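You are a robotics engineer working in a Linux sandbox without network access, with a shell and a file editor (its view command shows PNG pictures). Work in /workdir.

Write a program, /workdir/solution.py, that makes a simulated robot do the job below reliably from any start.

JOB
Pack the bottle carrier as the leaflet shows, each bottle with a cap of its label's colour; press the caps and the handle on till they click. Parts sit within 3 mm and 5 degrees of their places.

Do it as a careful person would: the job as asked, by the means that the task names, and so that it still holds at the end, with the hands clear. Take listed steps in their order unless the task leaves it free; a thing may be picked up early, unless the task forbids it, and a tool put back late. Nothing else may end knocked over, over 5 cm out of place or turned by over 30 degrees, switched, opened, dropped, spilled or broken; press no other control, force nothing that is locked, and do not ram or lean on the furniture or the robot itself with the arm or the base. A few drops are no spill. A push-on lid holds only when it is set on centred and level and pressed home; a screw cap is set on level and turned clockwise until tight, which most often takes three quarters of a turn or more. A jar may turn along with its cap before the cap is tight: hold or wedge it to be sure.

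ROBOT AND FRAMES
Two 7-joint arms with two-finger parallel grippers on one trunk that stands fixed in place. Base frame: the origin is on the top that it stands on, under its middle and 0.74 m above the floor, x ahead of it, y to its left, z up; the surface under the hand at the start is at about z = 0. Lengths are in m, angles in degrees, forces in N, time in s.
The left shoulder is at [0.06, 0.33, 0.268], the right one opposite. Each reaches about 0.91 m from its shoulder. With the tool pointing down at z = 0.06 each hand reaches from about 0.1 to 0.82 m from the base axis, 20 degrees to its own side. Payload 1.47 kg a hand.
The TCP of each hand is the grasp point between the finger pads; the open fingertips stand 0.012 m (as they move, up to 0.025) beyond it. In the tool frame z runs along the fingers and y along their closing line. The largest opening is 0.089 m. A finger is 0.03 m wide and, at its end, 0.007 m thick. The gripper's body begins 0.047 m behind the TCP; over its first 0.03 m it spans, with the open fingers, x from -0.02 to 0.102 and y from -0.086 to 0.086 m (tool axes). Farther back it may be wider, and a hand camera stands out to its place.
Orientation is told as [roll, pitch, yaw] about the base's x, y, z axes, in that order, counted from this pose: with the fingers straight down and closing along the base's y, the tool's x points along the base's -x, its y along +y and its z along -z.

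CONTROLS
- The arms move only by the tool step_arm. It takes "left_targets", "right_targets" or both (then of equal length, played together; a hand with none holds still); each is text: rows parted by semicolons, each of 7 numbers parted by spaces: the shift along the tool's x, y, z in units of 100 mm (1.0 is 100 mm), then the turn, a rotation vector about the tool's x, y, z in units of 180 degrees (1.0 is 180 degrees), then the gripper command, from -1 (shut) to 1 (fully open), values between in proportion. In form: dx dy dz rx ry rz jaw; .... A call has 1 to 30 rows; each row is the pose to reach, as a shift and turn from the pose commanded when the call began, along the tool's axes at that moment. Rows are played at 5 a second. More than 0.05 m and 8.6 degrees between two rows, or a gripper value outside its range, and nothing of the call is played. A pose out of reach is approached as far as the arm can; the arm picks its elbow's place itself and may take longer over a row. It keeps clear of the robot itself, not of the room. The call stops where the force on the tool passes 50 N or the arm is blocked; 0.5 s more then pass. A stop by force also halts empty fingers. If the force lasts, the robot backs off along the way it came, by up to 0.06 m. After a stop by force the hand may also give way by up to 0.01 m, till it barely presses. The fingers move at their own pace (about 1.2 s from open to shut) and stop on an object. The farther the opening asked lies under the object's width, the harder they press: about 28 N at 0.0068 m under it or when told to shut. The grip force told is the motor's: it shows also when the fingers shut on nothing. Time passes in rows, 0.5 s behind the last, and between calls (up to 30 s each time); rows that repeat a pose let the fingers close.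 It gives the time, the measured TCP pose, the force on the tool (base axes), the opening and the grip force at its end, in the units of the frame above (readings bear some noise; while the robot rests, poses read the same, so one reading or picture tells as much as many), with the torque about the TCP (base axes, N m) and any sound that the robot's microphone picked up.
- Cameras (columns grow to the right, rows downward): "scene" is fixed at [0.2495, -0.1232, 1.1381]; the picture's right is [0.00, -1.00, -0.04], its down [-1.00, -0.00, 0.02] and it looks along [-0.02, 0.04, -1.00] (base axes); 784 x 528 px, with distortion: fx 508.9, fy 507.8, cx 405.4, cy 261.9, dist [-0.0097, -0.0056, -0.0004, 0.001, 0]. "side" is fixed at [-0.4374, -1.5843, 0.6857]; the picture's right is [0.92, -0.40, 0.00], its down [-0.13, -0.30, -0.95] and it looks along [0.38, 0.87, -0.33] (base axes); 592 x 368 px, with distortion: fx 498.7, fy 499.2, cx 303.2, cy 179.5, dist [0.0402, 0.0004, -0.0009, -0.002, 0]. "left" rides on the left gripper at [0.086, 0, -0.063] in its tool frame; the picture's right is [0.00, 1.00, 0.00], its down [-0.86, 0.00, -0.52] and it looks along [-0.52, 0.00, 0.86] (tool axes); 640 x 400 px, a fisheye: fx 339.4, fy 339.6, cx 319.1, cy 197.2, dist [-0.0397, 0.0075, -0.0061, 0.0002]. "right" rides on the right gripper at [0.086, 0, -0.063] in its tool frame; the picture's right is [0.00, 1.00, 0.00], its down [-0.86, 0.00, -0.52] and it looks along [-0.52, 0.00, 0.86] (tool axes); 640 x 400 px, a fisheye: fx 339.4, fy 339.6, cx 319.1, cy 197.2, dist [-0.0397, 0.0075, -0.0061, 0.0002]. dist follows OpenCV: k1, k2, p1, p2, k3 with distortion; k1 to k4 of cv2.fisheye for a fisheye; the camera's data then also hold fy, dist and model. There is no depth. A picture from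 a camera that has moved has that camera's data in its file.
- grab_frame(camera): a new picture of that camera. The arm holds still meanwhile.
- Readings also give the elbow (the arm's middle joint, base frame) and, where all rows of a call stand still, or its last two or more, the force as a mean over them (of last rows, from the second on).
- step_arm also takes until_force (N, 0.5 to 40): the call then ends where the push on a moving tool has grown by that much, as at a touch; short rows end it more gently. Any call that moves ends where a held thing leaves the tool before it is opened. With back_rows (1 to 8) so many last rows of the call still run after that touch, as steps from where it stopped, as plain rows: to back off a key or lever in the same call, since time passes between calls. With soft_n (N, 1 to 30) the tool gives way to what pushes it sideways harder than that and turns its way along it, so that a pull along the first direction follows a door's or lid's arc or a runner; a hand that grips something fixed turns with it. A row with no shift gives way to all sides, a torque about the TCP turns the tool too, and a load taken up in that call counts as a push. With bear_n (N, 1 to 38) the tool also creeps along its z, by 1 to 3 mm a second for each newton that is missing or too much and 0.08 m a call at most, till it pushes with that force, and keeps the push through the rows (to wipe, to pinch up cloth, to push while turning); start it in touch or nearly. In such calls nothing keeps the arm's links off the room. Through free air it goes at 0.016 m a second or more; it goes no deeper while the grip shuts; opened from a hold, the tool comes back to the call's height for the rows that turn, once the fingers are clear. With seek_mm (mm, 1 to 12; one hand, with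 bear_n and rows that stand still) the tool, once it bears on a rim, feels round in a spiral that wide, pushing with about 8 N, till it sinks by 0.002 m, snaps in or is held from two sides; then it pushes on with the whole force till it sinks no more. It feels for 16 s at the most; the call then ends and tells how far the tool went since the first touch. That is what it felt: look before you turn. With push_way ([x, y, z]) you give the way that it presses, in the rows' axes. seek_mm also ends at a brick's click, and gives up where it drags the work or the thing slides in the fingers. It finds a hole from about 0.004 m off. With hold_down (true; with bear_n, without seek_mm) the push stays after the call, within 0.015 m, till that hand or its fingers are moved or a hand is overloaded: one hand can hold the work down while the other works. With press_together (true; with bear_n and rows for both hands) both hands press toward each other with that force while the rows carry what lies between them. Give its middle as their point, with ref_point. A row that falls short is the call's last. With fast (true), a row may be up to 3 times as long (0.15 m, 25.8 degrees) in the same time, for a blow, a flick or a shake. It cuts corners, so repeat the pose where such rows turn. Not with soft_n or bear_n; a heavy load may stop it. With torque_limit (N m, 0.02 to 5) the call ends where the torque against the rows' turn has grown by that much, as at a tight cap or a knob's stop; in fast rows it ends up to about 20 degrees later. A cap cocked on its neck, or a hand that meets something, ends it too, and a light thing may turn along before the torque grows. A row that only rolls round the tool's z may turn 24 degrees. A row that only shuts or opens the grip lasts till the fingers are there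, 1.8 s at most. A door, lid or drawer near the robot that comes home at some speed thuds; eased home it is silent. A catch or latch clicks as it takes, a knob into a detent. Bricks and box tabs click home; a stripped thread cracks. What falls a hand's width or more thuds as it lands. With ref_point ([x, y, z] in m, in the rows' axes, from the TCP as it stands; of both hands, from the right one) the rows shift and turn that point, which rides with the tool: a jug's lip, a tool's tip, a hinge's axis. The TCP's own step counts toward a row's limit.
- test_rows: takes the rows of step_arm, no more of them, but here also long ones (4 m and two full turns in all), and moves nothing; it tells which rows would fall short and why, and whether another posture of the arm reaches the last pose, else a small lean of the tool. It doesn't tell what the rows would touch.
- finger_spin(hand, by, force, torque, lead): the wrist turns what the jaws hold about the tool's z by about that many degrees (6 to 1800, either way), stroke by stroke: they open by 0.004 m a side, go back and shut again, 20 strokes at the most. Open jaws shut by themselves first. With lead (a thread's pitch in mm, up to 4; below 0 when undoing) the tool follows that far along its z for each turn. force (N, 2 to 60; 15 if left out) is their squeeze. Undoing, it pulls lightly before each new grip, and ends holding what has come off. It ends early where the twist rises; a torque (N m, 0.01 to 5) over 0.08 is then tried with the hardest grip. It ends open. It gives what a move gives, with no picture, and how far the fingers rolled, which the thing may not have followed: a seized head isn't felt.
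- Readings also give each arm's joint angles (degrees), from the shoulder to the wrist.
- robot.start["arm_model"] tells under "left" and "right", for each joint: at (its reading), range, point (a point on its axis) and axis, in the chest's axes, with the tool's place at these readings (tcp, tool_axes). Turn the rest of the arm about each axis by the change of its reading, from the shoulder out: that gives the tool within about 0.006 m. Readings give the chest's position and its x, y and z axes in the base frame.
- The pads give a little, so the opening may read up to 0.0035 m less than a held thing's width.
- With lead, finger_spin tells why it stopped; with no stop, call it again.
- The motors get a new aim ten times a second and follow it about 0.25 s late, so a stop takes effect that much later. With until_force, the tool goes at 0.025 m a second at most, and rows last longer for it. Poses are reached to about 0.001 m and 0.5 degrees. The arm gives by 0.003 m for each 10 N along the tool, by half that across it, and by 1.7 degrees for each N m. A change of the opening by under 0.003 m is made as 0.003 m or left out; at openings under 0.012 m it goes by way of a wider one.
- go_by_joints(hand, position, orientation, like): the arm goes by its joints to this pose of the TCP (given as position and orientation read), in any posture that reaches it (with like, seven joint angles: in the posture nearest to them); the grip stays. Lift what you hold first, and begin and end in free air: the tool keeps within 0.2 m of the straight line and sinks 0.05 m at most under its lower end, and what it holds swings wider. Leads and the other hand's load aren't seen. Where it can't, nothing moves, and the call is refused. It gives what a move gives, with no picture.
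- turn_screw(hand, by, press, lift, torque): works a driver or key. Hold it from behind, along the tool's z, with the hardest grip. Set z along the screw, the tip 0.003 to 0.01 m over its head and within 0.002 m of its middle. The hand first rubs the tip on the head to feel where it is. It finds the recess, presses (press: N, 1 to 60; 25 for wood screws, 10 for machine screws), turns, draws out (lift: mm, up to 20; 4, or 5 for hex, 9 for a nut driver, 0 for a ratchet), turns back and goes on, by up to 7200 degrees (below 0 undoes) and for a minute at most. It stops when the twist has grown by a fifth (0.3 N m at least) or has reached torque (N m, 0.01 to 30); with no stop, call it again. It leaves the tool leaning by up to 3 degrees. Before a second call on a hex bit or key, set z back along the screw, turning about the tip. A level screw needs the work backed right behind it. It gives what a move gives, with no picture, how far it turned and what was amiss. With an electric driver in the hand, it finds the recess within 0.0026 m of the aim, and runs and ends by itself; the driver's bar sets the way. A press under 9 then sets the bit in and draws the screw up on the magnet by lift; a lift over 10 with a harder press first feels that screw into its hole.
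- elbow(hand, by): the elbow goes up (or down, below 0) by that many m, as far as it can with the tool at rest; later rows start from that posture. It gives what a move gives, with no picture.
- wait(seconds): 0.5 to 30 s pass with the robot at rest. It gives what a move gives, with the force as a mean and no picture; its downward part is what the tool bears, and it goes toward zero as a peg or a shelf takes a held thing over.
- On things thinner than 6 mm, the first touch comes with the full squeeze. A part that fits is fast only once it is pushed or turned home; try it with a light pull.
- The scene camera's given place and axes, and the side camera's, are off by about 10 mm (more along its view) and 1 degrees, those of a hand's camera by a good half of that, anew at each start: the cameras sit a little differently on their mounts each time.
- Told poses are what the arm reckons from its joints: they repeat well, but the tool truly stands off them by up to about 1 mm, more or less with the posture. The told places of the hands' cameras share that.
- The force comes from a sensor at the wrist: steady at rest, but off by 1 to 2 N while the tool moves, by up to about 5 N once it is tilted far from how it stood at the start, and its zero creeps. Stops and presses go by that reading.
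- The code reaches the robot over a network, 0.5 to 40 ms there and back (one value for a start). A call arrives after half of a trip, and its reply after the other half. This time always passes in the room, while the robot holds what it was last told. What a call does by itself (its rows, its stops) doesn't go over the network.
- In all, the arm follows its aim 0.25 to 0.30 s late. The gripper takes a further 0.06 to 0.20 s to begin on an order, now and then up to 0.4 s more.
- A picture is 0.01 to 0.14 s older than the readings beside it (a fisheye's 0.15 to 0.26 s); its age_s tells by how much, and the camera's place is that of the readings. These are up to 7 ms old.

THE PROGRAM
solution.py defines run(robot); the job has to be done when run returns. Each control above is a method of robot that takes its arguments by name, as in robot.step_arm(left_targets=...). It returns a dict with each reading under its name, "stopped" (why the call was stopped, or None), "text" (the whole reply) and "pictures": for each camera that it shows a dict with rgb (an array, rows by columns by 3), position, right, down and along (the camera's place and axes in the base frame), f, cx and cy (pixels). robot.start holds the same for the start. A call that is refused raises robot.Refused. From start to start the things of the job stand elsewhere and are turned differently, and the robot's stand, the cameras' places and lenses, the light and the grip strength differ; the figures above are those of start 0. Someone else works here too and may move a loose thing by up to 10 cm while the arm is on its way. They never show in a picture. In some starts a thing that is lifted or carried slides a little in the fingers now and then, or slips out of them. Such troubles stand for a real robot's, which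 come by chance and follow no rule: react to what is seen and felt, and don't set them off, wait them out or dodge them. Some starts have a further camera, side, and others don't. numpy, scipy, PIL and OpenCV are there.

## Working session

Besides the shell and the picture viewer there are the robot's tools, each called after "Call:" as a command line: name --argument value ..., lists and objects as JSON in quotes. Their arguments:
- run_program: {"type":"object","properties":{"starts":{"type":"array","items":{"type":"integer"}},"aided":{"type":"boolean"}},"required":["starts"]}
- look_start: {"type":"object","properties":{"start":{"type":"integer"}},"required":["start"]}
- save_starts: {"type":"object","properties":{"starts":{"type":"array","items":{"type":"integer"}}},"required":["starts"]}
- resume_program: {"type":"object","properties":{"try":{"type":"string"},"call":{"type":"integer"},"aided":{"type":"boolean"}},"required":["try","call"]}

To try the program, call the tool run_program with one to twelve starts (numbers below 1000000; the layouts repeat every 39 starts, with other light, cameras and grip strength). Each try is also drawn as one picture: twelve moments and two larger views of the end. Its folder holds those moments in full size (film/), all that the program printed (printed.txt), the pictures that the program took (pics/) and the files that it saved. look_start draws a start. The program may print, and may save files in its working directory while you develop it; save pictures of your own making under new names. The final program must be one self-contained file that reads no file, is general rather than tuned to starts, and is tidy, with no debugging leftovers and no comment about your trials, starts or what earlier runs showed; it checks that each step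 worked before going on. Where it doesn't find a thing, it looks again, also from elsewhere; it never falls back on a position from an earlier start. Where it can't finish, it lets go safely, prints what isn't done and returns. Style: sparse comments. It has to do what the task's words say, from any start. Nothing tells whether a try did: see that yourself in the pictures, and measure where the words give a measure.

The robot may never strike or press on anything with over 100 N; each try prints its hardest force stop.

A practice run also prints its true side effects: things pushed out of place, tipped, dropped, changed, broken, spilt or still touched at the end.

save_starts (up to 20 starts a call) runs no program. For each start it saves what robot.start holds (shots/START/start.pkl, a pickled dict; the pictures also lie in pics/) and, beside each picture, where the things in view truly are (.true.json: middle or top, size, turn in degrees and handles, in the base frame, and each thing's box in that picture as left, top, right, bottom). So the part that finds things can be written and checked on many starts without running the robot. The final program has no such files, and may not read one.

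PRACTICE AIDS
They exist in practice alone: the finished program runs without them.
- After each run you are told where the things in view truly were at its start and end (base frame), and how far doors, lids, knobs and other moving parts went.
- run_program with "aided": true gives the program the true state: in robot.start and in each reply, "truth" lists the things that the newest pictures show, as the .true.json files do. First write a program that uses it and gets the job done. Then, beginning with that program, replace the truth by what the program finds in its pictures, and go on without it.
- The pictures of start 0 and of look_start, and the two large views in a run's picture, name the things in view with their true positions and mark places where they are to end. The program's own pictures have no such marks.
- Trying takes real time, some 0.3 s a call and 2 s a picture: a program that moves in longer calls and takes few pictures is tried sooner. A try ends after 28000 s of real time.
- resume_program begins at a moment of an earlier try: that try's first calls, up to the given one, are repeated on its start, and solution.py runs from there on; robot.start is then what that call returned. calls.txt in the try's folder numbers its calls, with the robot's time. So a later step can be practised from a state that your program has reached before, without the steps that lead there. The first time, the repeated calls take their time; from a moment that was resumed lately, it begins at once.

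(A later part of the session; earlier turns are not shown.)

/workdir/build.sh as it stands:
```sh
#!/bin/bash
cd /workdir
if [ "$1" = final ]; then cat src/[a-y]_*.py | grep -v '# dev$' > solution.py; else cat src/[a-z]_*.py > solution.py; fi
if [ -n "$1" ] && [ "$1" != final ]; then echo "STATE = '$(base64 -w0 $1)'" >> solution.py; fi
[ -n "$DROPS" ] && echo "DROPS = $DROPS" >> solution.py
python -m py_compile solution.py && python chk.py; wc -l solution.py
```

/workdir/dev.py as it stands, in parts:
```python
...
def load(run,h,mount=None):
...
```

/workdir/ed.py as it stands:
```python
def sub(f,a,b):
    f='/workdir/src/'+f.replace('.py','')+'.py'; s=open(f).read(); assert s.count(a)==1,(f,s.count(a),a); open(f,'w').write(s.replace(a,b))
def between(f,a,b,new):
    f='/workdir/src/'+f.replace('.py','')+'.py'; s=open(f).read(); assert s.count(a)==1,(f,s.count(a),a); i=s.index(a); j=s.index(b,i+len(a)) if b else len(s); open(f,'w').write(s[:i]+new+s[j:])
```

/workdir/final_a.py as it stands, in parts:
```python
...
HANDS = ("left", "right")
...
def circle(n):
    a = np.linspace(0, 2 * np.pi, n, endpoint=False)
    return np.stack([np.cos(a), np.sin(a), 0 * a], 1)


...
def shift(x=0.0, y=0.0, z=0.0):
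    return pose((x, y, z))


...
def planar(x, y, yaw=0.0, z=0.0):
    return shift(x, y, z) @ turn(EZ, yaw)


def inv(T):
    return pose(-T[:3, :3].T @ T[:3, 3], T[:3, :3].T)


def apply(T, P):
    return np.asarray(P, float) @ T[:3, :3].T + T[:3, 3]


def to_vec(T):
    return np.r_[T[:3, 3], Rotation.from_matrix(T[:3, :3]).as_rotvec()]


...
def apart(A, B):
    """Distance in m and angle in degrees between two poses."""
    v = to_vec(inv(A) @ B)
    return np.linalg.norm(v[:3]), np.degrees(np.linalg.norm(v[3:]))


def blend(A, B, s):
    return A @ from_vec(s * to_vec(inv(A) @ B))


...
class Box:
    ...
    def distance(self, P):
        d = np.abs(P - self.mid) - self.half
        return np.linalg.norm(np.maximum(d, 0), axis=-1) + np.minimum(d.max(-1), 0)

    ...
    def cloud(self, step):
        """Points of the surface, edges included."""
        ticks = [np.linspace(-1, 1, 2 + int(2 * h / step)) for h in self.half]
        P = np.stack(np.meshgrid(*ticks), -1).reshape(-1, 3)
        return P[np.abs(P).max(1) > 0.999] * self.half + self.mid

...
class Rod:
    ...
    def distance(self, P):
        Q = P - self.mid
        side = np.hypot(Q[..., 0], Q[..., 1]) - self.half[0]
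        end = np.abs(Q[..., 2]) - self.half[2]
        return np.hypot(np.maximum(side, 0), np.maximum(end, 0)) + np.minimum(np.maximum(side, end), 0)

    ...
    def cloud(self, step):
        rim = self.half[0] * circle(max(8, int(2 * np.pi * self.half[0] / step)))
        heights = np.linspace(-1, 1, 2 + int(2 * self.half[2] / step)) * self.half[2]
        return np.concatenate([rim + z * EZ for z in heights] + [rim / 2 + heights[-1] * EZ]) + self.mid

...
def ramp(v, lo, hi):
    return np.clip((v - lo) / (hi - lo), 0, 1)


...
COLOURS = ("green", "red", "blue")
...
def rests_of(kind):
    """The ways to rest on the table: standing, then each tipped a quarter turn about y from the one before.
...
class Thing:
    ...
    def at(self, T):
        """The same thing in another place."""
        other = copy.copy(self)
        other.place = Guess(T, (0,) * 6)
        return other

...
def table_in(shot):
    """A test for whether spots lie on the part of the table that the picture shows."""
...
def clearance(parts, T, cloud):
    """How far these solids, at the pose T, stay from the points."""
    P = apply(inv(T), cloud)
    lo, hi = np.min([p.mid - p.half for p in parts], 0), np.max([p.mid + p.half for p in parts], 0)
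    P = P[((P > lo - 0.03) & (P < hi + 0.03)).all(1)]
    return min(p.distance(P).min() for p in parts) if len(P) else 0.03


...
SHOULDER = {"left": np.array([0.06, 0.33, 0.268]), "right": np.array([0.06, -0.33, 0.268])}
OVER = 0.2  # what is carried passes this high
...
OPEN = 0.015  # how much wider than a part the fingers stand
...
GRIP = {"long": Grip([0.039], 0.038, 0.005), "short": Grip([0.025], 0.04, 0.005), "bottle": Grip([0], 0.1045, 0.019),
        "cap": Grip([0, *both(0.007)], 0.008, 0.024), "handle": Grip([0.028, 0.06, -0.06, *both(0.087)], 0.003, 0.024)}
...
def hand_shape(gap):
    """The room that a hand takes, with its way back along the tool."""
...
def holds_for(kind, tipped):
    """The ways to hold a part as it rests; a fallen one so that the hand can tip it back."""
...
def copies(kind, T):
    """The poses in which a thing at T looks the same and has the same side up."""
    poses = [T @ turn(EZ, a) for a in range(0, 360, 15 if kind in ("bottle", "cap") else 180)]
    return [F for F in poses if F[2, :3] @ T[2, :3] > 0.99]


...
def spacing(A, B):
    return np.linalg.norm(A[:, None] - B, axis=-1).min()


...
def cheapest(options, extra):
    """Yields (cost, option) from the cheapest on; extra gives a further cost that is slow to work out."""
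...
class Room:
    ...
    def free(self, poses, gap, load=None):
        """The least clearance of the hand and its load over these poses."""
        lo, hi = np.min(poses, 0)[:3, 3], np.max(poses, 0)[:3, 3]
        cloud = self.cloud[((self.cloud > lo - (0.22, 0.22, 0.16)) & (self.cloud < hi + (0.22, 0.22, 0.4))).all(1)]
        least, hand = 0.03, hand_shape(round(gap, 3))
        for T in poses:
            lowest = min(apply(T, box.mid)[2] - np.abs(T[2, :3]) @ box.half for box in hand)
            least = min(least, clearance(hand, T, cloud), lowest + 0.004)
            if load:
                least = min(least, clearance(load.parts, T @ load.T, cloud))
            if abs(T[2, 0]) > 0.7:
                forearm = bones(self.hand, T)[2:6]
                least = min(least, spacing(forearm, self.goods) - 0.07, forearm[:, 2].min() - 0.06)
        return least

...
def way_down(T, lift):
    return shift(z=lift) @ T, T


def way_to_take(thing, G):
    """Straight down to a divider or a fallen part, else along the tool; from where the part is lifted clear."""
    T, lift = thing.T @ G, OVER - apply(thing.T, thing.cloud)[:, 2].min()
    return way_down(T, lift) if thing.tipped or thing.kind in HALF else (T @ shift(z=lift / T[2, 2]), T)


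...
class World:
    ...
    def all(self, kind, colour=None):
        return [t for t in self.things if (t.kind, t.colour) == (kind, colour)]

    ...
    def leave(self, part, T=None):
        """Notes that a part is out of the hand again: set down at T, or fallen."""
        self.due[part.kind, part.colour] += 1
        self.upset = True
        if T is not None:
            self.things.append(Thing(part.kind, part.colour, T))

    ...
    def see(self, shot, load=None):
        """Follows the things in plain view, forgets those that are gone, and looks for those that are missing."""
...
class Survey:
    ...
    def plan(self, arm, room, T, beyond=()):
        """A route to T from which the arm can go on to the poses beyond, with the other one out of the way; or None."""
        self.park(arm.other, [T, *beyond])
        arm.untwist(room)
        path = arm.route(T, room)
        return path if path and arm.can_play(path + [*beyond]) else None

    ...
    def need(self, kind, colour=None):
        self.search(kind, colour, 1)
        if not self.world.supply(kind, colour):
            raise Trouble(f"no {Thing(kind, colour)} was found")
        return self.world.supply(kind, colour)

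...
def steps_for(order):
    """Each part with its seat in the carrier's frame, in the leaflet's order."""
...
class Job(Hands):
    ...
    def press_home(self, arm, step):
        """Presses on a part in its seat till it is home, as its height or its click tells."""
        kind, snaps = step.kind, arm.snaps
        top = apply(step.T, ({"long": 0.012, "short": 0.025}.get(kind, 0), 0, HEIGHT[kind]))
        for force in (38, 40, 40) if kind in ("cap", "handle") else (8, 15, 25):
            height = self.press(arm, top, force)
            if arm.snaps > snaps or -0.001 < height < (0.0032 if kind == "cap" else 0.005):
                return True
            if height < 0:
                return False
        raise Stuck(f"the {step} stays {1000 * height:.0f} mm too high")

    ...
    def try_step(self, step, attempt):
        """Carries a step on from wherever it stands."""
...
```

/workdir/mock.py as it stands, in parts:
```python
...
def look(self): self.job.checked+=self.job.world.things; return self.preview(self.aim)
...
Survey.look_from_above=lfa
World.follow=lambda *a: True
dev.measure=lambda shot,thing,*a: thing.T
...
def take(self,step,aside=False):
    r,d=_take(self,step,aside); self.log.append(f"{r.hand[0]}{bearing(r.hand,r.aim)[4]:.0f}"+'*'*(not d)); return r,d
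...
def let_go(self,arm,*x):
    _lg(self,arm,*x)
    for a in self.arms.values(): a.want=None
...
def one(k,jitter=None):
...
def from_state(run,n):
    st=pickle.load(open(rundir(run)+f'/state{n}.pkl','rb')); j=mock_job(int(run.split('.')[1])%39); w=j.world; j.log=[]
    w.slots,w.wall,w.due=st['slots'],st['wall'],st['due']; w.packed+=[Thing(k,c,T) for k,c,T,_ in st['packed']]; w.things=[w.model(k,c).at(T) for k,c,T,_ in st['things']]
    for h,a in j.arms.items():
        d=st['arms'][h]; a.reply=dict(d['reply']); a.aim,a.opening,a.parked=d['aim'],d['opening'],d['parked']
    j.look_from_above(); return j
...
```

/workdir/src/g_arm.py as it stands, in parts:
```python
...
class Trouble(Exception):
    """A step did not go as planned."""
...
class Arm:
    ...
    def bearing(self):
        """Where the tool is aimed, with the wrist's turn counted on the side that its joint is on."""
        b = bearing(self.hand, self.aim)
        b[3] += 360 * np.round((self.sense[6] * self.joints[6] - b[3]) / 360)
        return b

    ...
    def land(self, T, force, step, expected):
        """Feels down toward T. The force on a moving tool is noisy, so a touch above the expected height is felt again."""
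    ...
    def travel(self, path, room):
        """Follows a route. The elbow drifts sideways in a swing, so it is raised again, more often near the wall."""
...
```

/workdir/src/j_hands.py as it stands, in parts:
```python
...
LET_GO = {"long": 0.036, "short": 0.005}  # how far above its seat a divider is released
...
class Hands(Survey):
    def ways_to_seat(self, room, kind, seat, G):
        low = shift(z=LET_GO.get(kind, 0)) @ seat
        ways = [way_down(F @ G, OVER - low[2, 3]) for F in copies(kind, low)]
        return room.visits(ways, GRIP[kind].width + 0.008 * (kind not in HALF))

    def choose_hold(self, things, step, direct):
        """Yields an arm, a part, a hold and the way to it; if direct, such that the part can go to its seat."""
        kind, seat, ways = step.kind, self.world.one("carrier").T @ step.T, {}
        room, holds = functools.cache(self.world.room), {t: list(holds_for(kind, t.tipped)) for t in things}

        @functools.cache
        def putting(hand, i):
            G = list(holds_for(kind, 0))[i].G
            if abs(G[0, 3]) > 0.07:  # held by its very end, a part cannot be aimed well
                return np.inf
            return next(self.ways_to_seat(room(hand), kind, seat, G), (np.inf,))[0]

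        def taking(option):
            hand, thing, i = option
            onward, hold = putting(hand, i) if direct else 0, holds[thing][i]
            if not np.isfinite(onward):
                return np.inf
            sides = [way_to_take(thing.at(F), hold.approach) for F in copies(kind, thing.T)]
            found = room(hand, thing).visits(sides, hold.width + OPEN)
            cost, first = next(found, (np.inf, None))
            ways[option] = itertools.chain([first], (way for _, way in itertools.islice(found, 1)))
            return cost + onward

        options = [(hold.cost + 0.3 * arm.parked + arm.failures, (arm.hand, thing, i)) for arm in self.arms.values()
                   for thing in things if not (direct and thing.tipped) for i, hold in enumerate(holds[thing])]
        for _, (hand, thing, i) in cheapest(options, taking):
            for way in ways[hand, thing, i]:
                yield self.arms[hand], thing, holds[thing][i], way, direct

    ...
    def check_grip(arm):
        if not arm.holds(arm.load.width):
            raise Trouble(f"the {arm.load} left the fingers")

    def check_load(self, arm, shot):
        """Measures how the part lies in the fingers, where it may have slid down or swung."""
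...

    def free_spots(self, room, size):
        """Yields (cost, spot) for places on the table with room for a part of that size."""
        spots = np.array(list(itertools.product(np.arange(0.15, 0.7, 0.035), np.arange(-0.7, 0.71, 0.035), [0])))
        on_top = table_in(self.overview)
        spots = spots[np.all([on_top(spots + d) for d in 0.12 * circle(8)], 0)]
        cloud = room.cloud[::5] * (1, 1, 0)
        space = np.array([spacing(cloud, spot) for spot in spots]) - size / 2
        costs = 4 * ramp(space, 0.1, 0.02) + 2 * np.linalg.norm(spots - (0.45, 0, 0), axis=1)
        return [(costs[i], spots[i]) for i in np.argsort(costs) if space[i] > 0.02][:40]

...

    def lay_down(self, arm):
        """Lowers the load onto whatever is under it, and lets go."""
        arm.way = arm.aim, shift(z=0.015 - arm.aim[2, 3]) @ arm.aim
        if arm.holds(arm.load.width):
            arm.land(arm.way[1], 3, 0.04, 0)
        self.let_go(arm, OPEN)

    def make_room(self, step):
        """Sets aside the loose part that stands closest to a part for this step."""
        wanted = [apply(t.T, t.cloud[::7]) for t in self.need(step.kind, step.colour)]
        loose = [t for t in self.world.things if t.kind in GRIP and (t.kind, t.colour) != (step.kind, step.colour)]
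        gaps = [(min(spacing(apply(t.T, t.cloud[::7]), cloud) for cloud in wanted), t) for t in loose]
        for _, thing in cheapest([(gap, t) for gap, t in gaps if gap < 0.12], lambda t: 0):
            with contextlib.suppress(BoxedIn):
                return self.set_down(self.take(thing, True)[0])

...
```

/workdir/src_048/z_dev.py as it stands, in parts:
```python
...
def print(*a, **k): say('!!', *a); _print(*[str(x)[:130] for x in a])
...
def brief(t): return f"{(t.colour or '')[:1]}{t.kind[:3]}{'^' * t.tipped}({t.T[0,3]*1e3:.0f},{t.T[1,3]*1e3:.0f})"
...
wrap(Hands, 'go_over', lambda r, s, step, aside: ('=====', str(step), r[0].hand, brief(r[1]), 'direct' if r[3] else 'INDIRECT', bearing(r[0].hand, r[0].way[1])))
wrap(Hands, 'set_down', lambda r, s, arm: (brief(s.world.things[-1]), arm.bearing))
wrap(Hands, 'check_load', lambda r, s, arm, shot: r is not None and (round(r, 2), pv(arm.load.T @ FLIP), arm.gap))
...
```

```bash
cd /workdir && cat > t73.py <<'E'
from mock import *
j=from_state('54.87',135); w=j.world
C=w.one('carrier').T; print(to_vec(C))
def report(C,steps):
  for step in steps:
    seat=C@step.T; print(step, seat[:3,3])
    for hand in HANDS:
        room=w.room(hand)
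        for h in holds_for('short',0):
            low=shift(z=LET_GO['short'])@seat
            for F in copies('short',low):
                way=way_down(F@h.G,OVER-low[2,3]); s=max(map(room.strain,way))
                if not np.isfinite(s): continue
                poses=[blend(*way,k) for k in (1,.85,.7,.5,.25,0)]
                fr=room.free(poses,0.005)
                if fr>-0.004:
                    hs=hand_shape(0.005); worst=min(((clearance([b],T,room.cloud),i,k) for i,b in enumerate(hs) for k,T in enumerate(poses)))
                    b=hs[worst[1]]; P=apply(inv(poses[worst[2]]),room.cloud); q=room.cloud[b.distance(P).argmin()]
                    print('  ',hand,bearing(hand,way[1]).round(2),'strain %.1f free %.4f'%(s,fr),'box',worst[1],'pose',worst[2],q.round(3))
report(C,steps_for(COLOURS)[1:3])
E
OMP_NUM_THREADS=1 python t73.py; grep -l "167, *0.04\|start9$" -r runs/*/printed.txt 2>/dev/null | head -3; ls -d runs/*_start9 runs/*_start48 2>/dev/null
```

```text
[ 0.17  0.04  0.   -0.   -0.   -3.03]
short divider [0.19 0.04 0.01]
   left [  0.34 -66.9    0.08 -16.84   0.  ] strain 0.0 free 0.0007 box 9 pose 0 [ 0.22 -0.08  0.12]
   left [  0.29 -64.06   0.08 160.31   0.  ] strain 4.4 free -0.0038 box 9 pose 0 [0.18 0.17 0.12]
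   left [  0.34 -67.02   0.08 -16.72 -10.  ] strain 0.0 free 0.0007 box 9 pose 0 [ 0.22 -0.08  0.12]
   left [  0.34 -67.14   0.08 -16.6  -20.  ] strain 0.0 free -0.0002 box 9 pose 0 [ 0.22 -0.08  0.09]
   right [   0.37   69.09    0.08 -152.83    0.  ] strain 3.6 free 0.0007 box 9 pose 0 [ 0.22 -0.08  0.12]
   right [ 0.42 72.22  0.08 24.04  0.  ] strain 3.0 free -0.0038 box 9 pose 0 [0.18 0.17 0.12]
   right [   0.37   68.91    0.08 -152.66  -10.  ] strain 3.6 free 0.0007 box 9 pose 0 [ 0.22 -0.08  0.12]
   right [   0.37   68.74    0.08 -152.48  -20.  ] strain 3.6 free -0.0002 box 9 pose 0 [ 0.22 -0.08  0.09]
short divider [0.14 0.04 0.01]
   left [  0.33 -75.12   0.08  -8.62   0.  ] strain 0.0 free 0.0040 box 5 pose 0 [0.09 0.02 0.1 ]
   left [  0.33 -75.18   0.08  -8.56 -10.  ] strain 0.4 free 0.0045 box 6 pose 0 [0.09 0.02 0.13]
   left [  0.33 -75.24   0.08  -8.5  -20.  ] strain 0.8 free 0.0052 box 0 pose 0 [ 0.15 -0.01  0.07]
   left [  0.34 -75.3    0.08  -8.44 -30.  ] strain 1.1 free 0.0033 box 0 pose 0 [ 0.15 -0.01  0.07]
   right [   0.35   76.18    0.08 -159.92    0.  ] strain 4.4 free 0.0040 box 5 pose 0 [0.09 0.02 0.1 ]
   right [ 0.4  78.64  0.08 17.62  0.  ] strain 3.9 free 0.0040 box 5 pose 0 [0.09 0.04 0.1 ]
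   right [   0.35   76.04    0.08 -159.79  -10.  ] strain 4.4 free 0.0045 box 6 pose 0 [0.09 0.02 0.13]
   right [  0.4   78.75   0.08  17.51 -10.  ] strain 4.0 free 0.0045 box 6 pose 0 [0.09 0.04 0.13]
   right [   0.35   75.91    0.08 -159.65  -20.  ] strain 4.3 free 0.0052 box 0 pose 0 [ 0.15 -0.01  0.07]
   right [   0.35   75.78    0.08 -159.52  -30.  ] strain 4.6 free 0.0033 box 0 pose 0 [ 0.15 -0.01  0.07]
runs/022_start9
runs/026_start9
runs/044_start48
```

```bash
cd /workdir && ls runs/053_start87/film | tr '\n' ' '; ls runs/053_start87/pics | tail -50 | grep png | tr '\n' ' '; sed -n '255,371p' runs/053_start87/calls.txt | awk '{printf "%s:%s:%s ", $1,$2,substr($4,1,4)}' | cut -c1-2200; python - <<'E'
import json,glob,numpy as np
for f in sorted(glob.glob('runs/053_start87/pics/*.json'))[-24:]:
    d=json.load(open(f)); print(f[-18:],np.round(d['position'],3),np.round(d['along'],2))
E
```

```text
00_0s.png 01_23s.png 02_42s.png 03_79s.png 04_101s.png 05_133s.png 06_171s.png 07_215s.png 08_281s.png 09_388s.png 10_480s.png 11_569s.png 169_right.png 174_right.png 185_right.png 194_right.png 199_right.png 207_right.png 216_right.png 221_right.png 229_right.png 238_right.png 243_right.png 251_right.png 260_right.png 264_right.png 273_right.png 282_right.png 286_right.png 298_right.png 315_right.png 329_right.png 340_right.png 349_right.png 371_right.png 387_right.png 400_right.png 255:388.5:test 256:388.5:test 257:390.9:step 258:392.6:step 259:393.6:wait 260:393.7:grab 261:396.5:test 262:397.8:step 263:398.6:step 264:405.5:step 265:406.2:step 266:408.0:step 267:408.7:step 268:410.6:step 269:413.1:step 270:415.4:test 271:417.4:step 272:419.3:step 273:420.4:step 274:421.3:elbo 275:422.3:wait 276:422.3:grab 277:424.4:step 278:432.0:step 279:432.7:step 280:434.2:step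 281:436.2:test 282:438.3:step 283:440.1:step 284:440.8:step 285:442.6:test 286:445.3:step 287:446.4:elbo 288:447.4:wait 289:447.4:grab 290:456.0:step 291:456.7:step 292:458.1:step 293:459.9:test 294:461.3:step 295:462.1:elbo 296:463.4:step 297:464.3:elbo 298:465.3:wait 299:465.3:grab 300:472.6:step 301:473.4:step 302:474.7:step 303:476.7:test 304:479.3:step 305:480.1:elbo 306:481.1:wait 307:481.1:grab 308:489.1:step 309:489.8:step 310:491.4:step 311:494.4:step 312:494.5:test 313:495.3:step 314:495.5:test 315:496.3:step 316:496.4:test 317:498.9:step 318:500.2:elbo 319:501.2:wait 320:501.2:grab 321:509.4:step 322:510.1:step 323:511.6:step 324:513.6:test 325:513.7:test 326:513.8:test 327:513.8:test 328:513.9:test 329:513.9:test 330:514.0:test 331:514.0:test 332:516.7:step 333:517.6:elbo 334:518.6:wait 335:518.6:grab 336:527.2:step 337:529.6:step 338:530.8:step 339:532.5:step 340:533.9:step 341:539.1:go_b 342:539.1:test 343:539.2:test 344:540.7:step 345:542.5:step 346:543.5:wait 347:543.5:grab 348:543.8:test 349:547.0:step 350:547.7:step 351:554.7:step 352:555.4:step 353:557.1:step 354:557.9:step 355:559.0:step 356:560.4:step 357:563.2:step 358:563.3:test 359:565.4:step 360:566.4:elbo 361:567.5:step 362:568.8:step 
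ics/174_right.json [ 0.338 -0.111  0.174] [-0.04 -0.52 -0.86]
ics/185_right.json [ 0.554 -0.552  0.326] [-0.26  0.45 -0.85]
ics/194_right.json [ 0.554 -0.552  0.326] [-0.26  0.45 -0.85]
ics/199_right.json [ 0.556 -0.553  0.166] [-0.26  0.45 -0.85]
ics/207_right.json [ 0.554 -0.552  0.326] [-0.26  0.45 -0.86]
ics/216_right.json [ 0.554 -0.552  0.326] [-0.26  0.45 -0.85]
ics/221_right.json [ 0.557 -0.554  0.166] [-0.26  0.45 -0.85]
ics/229_right.json [ 0.554 -0.551  0.326] [-0.26  0.45 -0.85]
ics/238_right.json [ 0.554 -0.552  0.326] [-0.26  0.45 -0.85]
ics/243_right.json [ 0.556 -0.553  0.166] [-0.26  0.45 -0.85]
ics/251_right.json [ 0.554 -0.551  0.326] [-0.26  0.45 -0.85]
ics/260_right.json [ 0.554 -0.551  0.326] [-0.26  0.45 -0.85]
ics/264_right.json [ 0.554 -0.551  0.166] [-0.26  0.45 -0.85]
ics/273_right.json [ 0.553 -0.551  0.326] [-0.26  0.45 -0.85]
ics/282_right.json [ 0.554 -0.552  0.326] [-0.26  0.45 -0.85]
ics/286_right.json [ 0.547 -0.554  0.166] [-0.26  0.45 -0.85]
ics/298_right.json [ 0.516 -0.269  0.3  ] [-0.52  0.   -0.86]
ics/315_right.json [ 0.428 -0.483  0.36 ] [ 0.75 -0.42 -0.52]
ics/329_right.json [ 0.464 -0.46   0.362] [ 0.74  0.42 -0.52]
ics/340_right.json [ 0.312 -0.56   0.362] [ 0.85  0.01 -0.52]
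ics/349_right.json [ 0.318 -0.596  0.362] [ 0.43  0.74 -0.52]
ics/371_right.json [ 0.278 -0.525  0.363] [ 0.85  0.   -0.52]
ics/387_right.json [ 0.423 -0.631  0.363] [ 0.43  0.74 -0.52]
ics/400_right.json [ 0.448 -0.65   0.3  ] [ 0.09  0.51 -0.86]
```

```bash
cd /workdir && cp -r src src_053 && cat > e.py <<'E'
from ed import *
sub('k_job','''            if arm.snaps > snaps or -0.001 < height < (0.0032 if kind == "cap" else 0.005):
''','''            if arm.snaps > snaps or least < height < most:
''')
sub('k_job','''        for force in (38, 40, 40) if kind''','''        least, most = (-0.001, 0.0032) if kind == "cap" else (-0.006, 0.005)
        for force in (38, 40, 40) if kind''')
sub('f_reach','forearm[:, 2].min() - 0.06)','forearm[:, 2].min() - 0.09)')
between('j_hands','    def choose_hold(self','        def taking(option):','''    def seat_cost(self, room, step, G):
        """How awkward it is to bring a part that is held so to its seat."""
        if abs(G[0, 3]) > 0.07:  # held by its very end, a part cannot be aimed well
            return np.inf
        return next(self.ways_to_seat(room, step.kind, self.world.one("carrier").T @ step.T, G), (np.inf,))[0]

    def hand_for_seat(self, step, but=None):
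        """The hand that gets to this step's seat most easily, with that one thing gone; None if neither does."""
        rooms = [self.world.room(hand, but) for hand in HANDS]
        options = [(hold.cost, (room, step, hold.G)) for room in rooms for hold in holds_for(step.kind, 0)]
        return next((option[0].hand for _, option in cheapest(options, lambda option: self.seat_cost(*option))), None)

    def choose_hold(self, things, step, direct):
        """Yields an arm, a part, a hold and the way to it; if direct, such that the part can go to its seat."""
        kind, ways = step.kind, {}
        room, holds = functools.cache(self.world.room), {t: list(holds_for(kind, t.tipped)) for t in things}

        @functools.cache
        def putting(hand, i):
            return self.seat_cost(room(hand), step, list(holds_for(kind, 0))[i].G)

''')
between('j_hands','    def free_spots(self','    def lay_down','''    def free_spots(self, room, size, taker):
        """Gives (cost, spot) for places on the table with room for a part of that size, which the taker should reach too."""
        spots = np.array(list(itertools.product(np.arange(0.15, 0.7, 0.035), np.arange(-0.7, 0.71, 0.035), [0])))
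        on_top = table_in(self.overview)
        spots = spots[np.all([on_top(spots + d) for d in 0.12 * circle(8)], 0)]
        cloud = room.cloud[::5] * (1, 1, 0)
        space = np.array([spacing(cloud, spot) for spot in spots]) - size / 2
        reach = np.max([np.linalg.norm((spots - SHOULDER[hand])[:, :2], axis=1) for hand in (room.hand, taker)], 0)
        costs = 4 * ramp(space, 0.1, 0.02) + 2 * np.linalg.norm(spots - (0.45, 0, 0), axis=1) + 5 * ramp(reach, 0.62, 0.85)
        return [(costs[i], spots[i]) for i in np.argsort(costs) if space[i] > 0.02][:40]

    def go_over_spot(self, arm, taker):
        """Takes the load over a free spot; one that had fallen a quarter turn nearer to standing, if the hand can."""
        load, room = arm.load, self.world.room(arm.hand)
        spots = self.free_spots(room, np.ptp(load.cloud, axis=0).max(), taker)

        def onward(way):
            part = load.at(way[1] @ load.T)
            holds = list(holds_for(part.kind, part.tipped))[:20]
            ways = [way_to_take(part, hold.approach) for hold in holds]
            return next(room.visits(ways, holds[0].width + OPEN, [hold.cost for hold in holds]), (9,))[0]

        for tipped in sorted({max(load.was - 1, 0), load.was}):
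            low = rests_of(load.kind)[tipped].T @ inv(load.T)
            ways = [way_down(planar(x, y, yaw) @ low, OVER) for _, (x, y, _) in spots for yaw in range(0, 360, 30)]
            visits = room.visits(ways, load.width + OPEN, [cost for cost, _ in spots for _ in range(12)])
            for _, way in itertools.islice(cheapest(itertools.islice(visits, 60), onward), 40):
                if path := self.plan(arm, room, way[0], way[1:]):
                    arm.travel(path, room)
                    return way
        raise Trouble(f"there is no place to set the {load} down")

    def set_down(self, arm, taker=None):
        """Sets the load on a spot that the hand's camera shows to be free."""
        world = self.world
        for _ in range(3):
            way, load = self.go_over_spot(arm, taker or arm.hand), arm.load
            shot = arm.look()
            self.check_load(arm, shot)
            world.see(shot, arm.load)
            if world.room(arm.hand).free(way[1:], load.width + OPEN, load) > 0:
                break
        else:
            raise Trouble(f"the spots for the {load} were taken")
        spot, arm.way = way[1] @ load.T, way
        low = spot @ inv(arm.load.T)
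        for height, step in ((0.012, 0.04), (-0.004, 0.002)):
            if arm.land(shift(z=height) @ low, 3, step, low[2, 3] + 0.002):
                break
        self.check_grip(arm)
        world.leave(load, spot)
        self.let_go(arm, OPEN)

''')
between('j_hands','    def make_room(self',None,'''    def set_aside(self, choices):
        """Moves the first of these loose parts that a hand can take."""
        for _, thing in choices:
            with contextlib.suppress(BoxedIn):
                return self.set_down(self.take(thing, True)[0])

    def make_room(self, step):
        """Sets aside the loose part that stands closest to a part for this step."""
        wanted = [apply(t.T, t.cloud[::7]) for t in self.need(step.kind, step.colour)]
        loose = [t for t in self.world.things if t.kind in GRIP and (t.kind, t.colour) != (step.kind, step.colour)]
        gaps = [(min(spacing(apply(t.T, t.cloud[::7]), cloud) for cloud in wanted), t) for t in loose]
        self.set_aside(cheapest([(gap, t) for gap, t in gaps if gap < 0.12], lambda t: 0))

    def clear_seat(self, step):
        """Sets loose parts aside till a hand can get to this step's seat; gives that hand."""
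        for _ in range(4):
            seat = self.need("carrier")[0].T @ step.T
            if hand := self.hand_for_seat(step):
                return hand
            near = [(apart(t.T, seat)[0], t) for t in self.world.things if t.kind in GRIP and apart(t.T, seat)[0] < 0.3]
            self.set_aside(cheapest(near, lambda t: 0 if self.hand_for_seat(step, t) else 1))
        raise Trouble(f"no hand can get to the seat of the {step}")

    def fetch(self, step):
        """Gives the arm that holds this step's part, ready for its seat; stands it up or moves it first if need be."""
        refusals = 0
        for _ in range(8):
            taker = self.clear_seat(step)
            try:
                arm, direct = self.take(step)
            except BoxedIn:
                refusals += 1
                if refusals > 2:
                    raise
                if refusals == 2:
                    self.make_room(step)
                continue
            if direct:
                return arm
            self.set_down(arm, taker)
        raise Trouble(f"the {step} could not be taken in a way that suits its seat")
''')
sub('z_dev',"lambda r, s, arm: (brief(s.world.things[-1]), arm.bearing))","lambda r, s, arm, *a: (brief(s.world.things[-1]), arm.bearing))")
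E
python e.py; ./build.sh | grep -v ^unused; cat mc.py; cat > t74.py <<'E'
from mock import *
World.see=lambda *a: []
j=from_state('54.87',135); t0=time.time()
for step in steps_for(COLOURS)[1:]:
    j.try_step(step,0); print(step,j.log,round(time.time()-t0)); j.log=[]
E
sed -i 's/^World.follow=lambda \*a: True/World.follow=lambda *a: True\nWorld.see=lambda *a: []/' mock.py; OMP_NUM_THREADS=1 python t74.py
```

```text
2348 solution.py
from mock import *
def moved(k,seed):
    rng=np.random.default_rng(seed); lay=list(LAY[k]); things=[Thing(*t) for t in lay]
    for _ in range(200):
        kind=rng.choice(['carrier','carrier','carrier','cap','bottle','handle']); i=rng.choice([n for n,t in enumerate(lay) if t[0]==kind])
        a=rng.uniform(0,2*np.pi); d=rng.uniform(0.05,0.1); T=shift(d*np.cos(a),d*np.sin(a))@lay[i][2]@turn(EZ,rng.uniform(-10,10)); t=things[i].at(T)
        P=apply(T,t.cloud)*(1,1,0); oth=np.concatenate([apply(o.T,o.cloud) for o in things+fixtures('left') if o is not things[i] and o.kind!='pole'])*(1,1,0)
        if spacing(P[::3],oth[::2])>0.02 and T[0,3]>0.05 and not overlaps(t,[o for o in things if o is not things[i]]):
            lay[i]=(lay[i][0],lay[i][1],T); return lay,f"{kind}({T[0,3]*1e3:.0f},{T[1,3]*1e3:.0f})"
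def go(seed):
    k=seed%39
    if k==16: return ''
    old=LAY[k]; LAY[k],what=moved(k,seed)
    try: r=one(k)[1]
    finally: LAY[k]=old
    return f"{seed} {what} {r}"
if __name__=='__main__':
    from multiprocessing import Pool
    ks=range(int(sys.argv[1]),int(sys.argv[2])) if len(sys.argv)==3 else [int(a) for a in sys.argv[1:] if a.isdigit()]
    for r in Pool(2).imap(go,ks): print(r,flush=True)
short divider ['l-0*', 'r0'] 4
short divider ['l-0'] 6
green bottle ['l0'] 8
green bottle ['l-10'] 10
red bottle ['l0'] 11
red bottle ['l0'] 13
blue bottle ['l0'] 15
blue bottle ['l0'] 17
green cap ['l0'] 21
green cap ['r-10'] 29
red cap ['r-10'] 34
red cap ['r-30'] 44
blue cap ['r0'] 49
blue cap ['r0'] 53
handle ['r-0'] 54
```

```bash
cd /workdir; ls; wc -l src/*.py; cat build.sh
```

```text
__pycache__
ba0.py
build.sh
cam.py
chk.py
dev.py
e.py
ed.py
ex1.py
ex2.py
ex3.py
ex4.py
ex5.py
ex6.py
ex7.py
ex8.py
ex9.py
exb2.py
exbase.py
final_a.py
han.pkl
lay.pkl
lay_old.pkl
leaf.pkl
leaf_left.pkl
leaf_scene.pkl
lg.sh
lg2.sh
m13.npy
m13.pkl
mc.out
mc.py
mock.out
mock.py
mont.py
o1.txt
o2.txt
pics
rect.py
runs
sh.py
shots
slides.py
solution.py
src
src_031
src_044
src_046
src_048
src_053
start0
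t1.pkl
t1.py
t10.py
t11.py
t12.py
t13.py
t14.py
t15.py
t16.py
t17.py
t18.py
t19.py
t2.py
t20.py
t21.py
t22.py
t23.py
t24.py
t25.py
t26.py
t27.py
t28.py
t29.py
t3.py
t30.py
t31.py
t32.py
t33.py
t34.py
t35.py
t36.py
t37.py
t38.py
t39.py
t4.py
t40.py
t41.py
t42.py
t43.py
t44.py
t45.py
t46.py
t47.py
t48.py
t49.py
t5.py
t50.py
t51.py
t52.py
t53.py
t54.py
t55.py
t56.py
t57.py
t58.py
t59.py
t6.py
t60.py
t61.py
t62.py
t63.py
t64.py
t65.py
t66.py
t67.py
t68.py
t69.py
t7.py
t70.py
t71.py
t72.py
t73.py
t74.py
t8.py
t9.py
v
   232 src/a_geom.py
   125 src/b_vision.py
   175 src/c_shapes.py
   142 src/d_fit.py
   181 src/e_find.py
   187 src/f_reach.py
   240 src/g_arm.py
   161 src/h_world.py
   170 src/i_survey.py
   281 src/j_hands.py
   337 src/k_job.py
   117 src/z_dev.py
  2348 total
#!/bin/bash
cd /workdir
if [ "$1" = final ]; then cat src/[a-y]_*.py | grep -v '# dev$' > solution.py; else cat src/[a-z]_*.py > solution.py; fi
if [ -n "$1" ] && [ "$1" != final ]; then echo "STATE = '$(base64 -w0 $1)'" >> solution.py; fi
[ -n "$DROPS" ] && echo "DROPS = $DROPS" >> solution.py
python -m py_compile solution.py && python chk.py; wc -l solution.py
```

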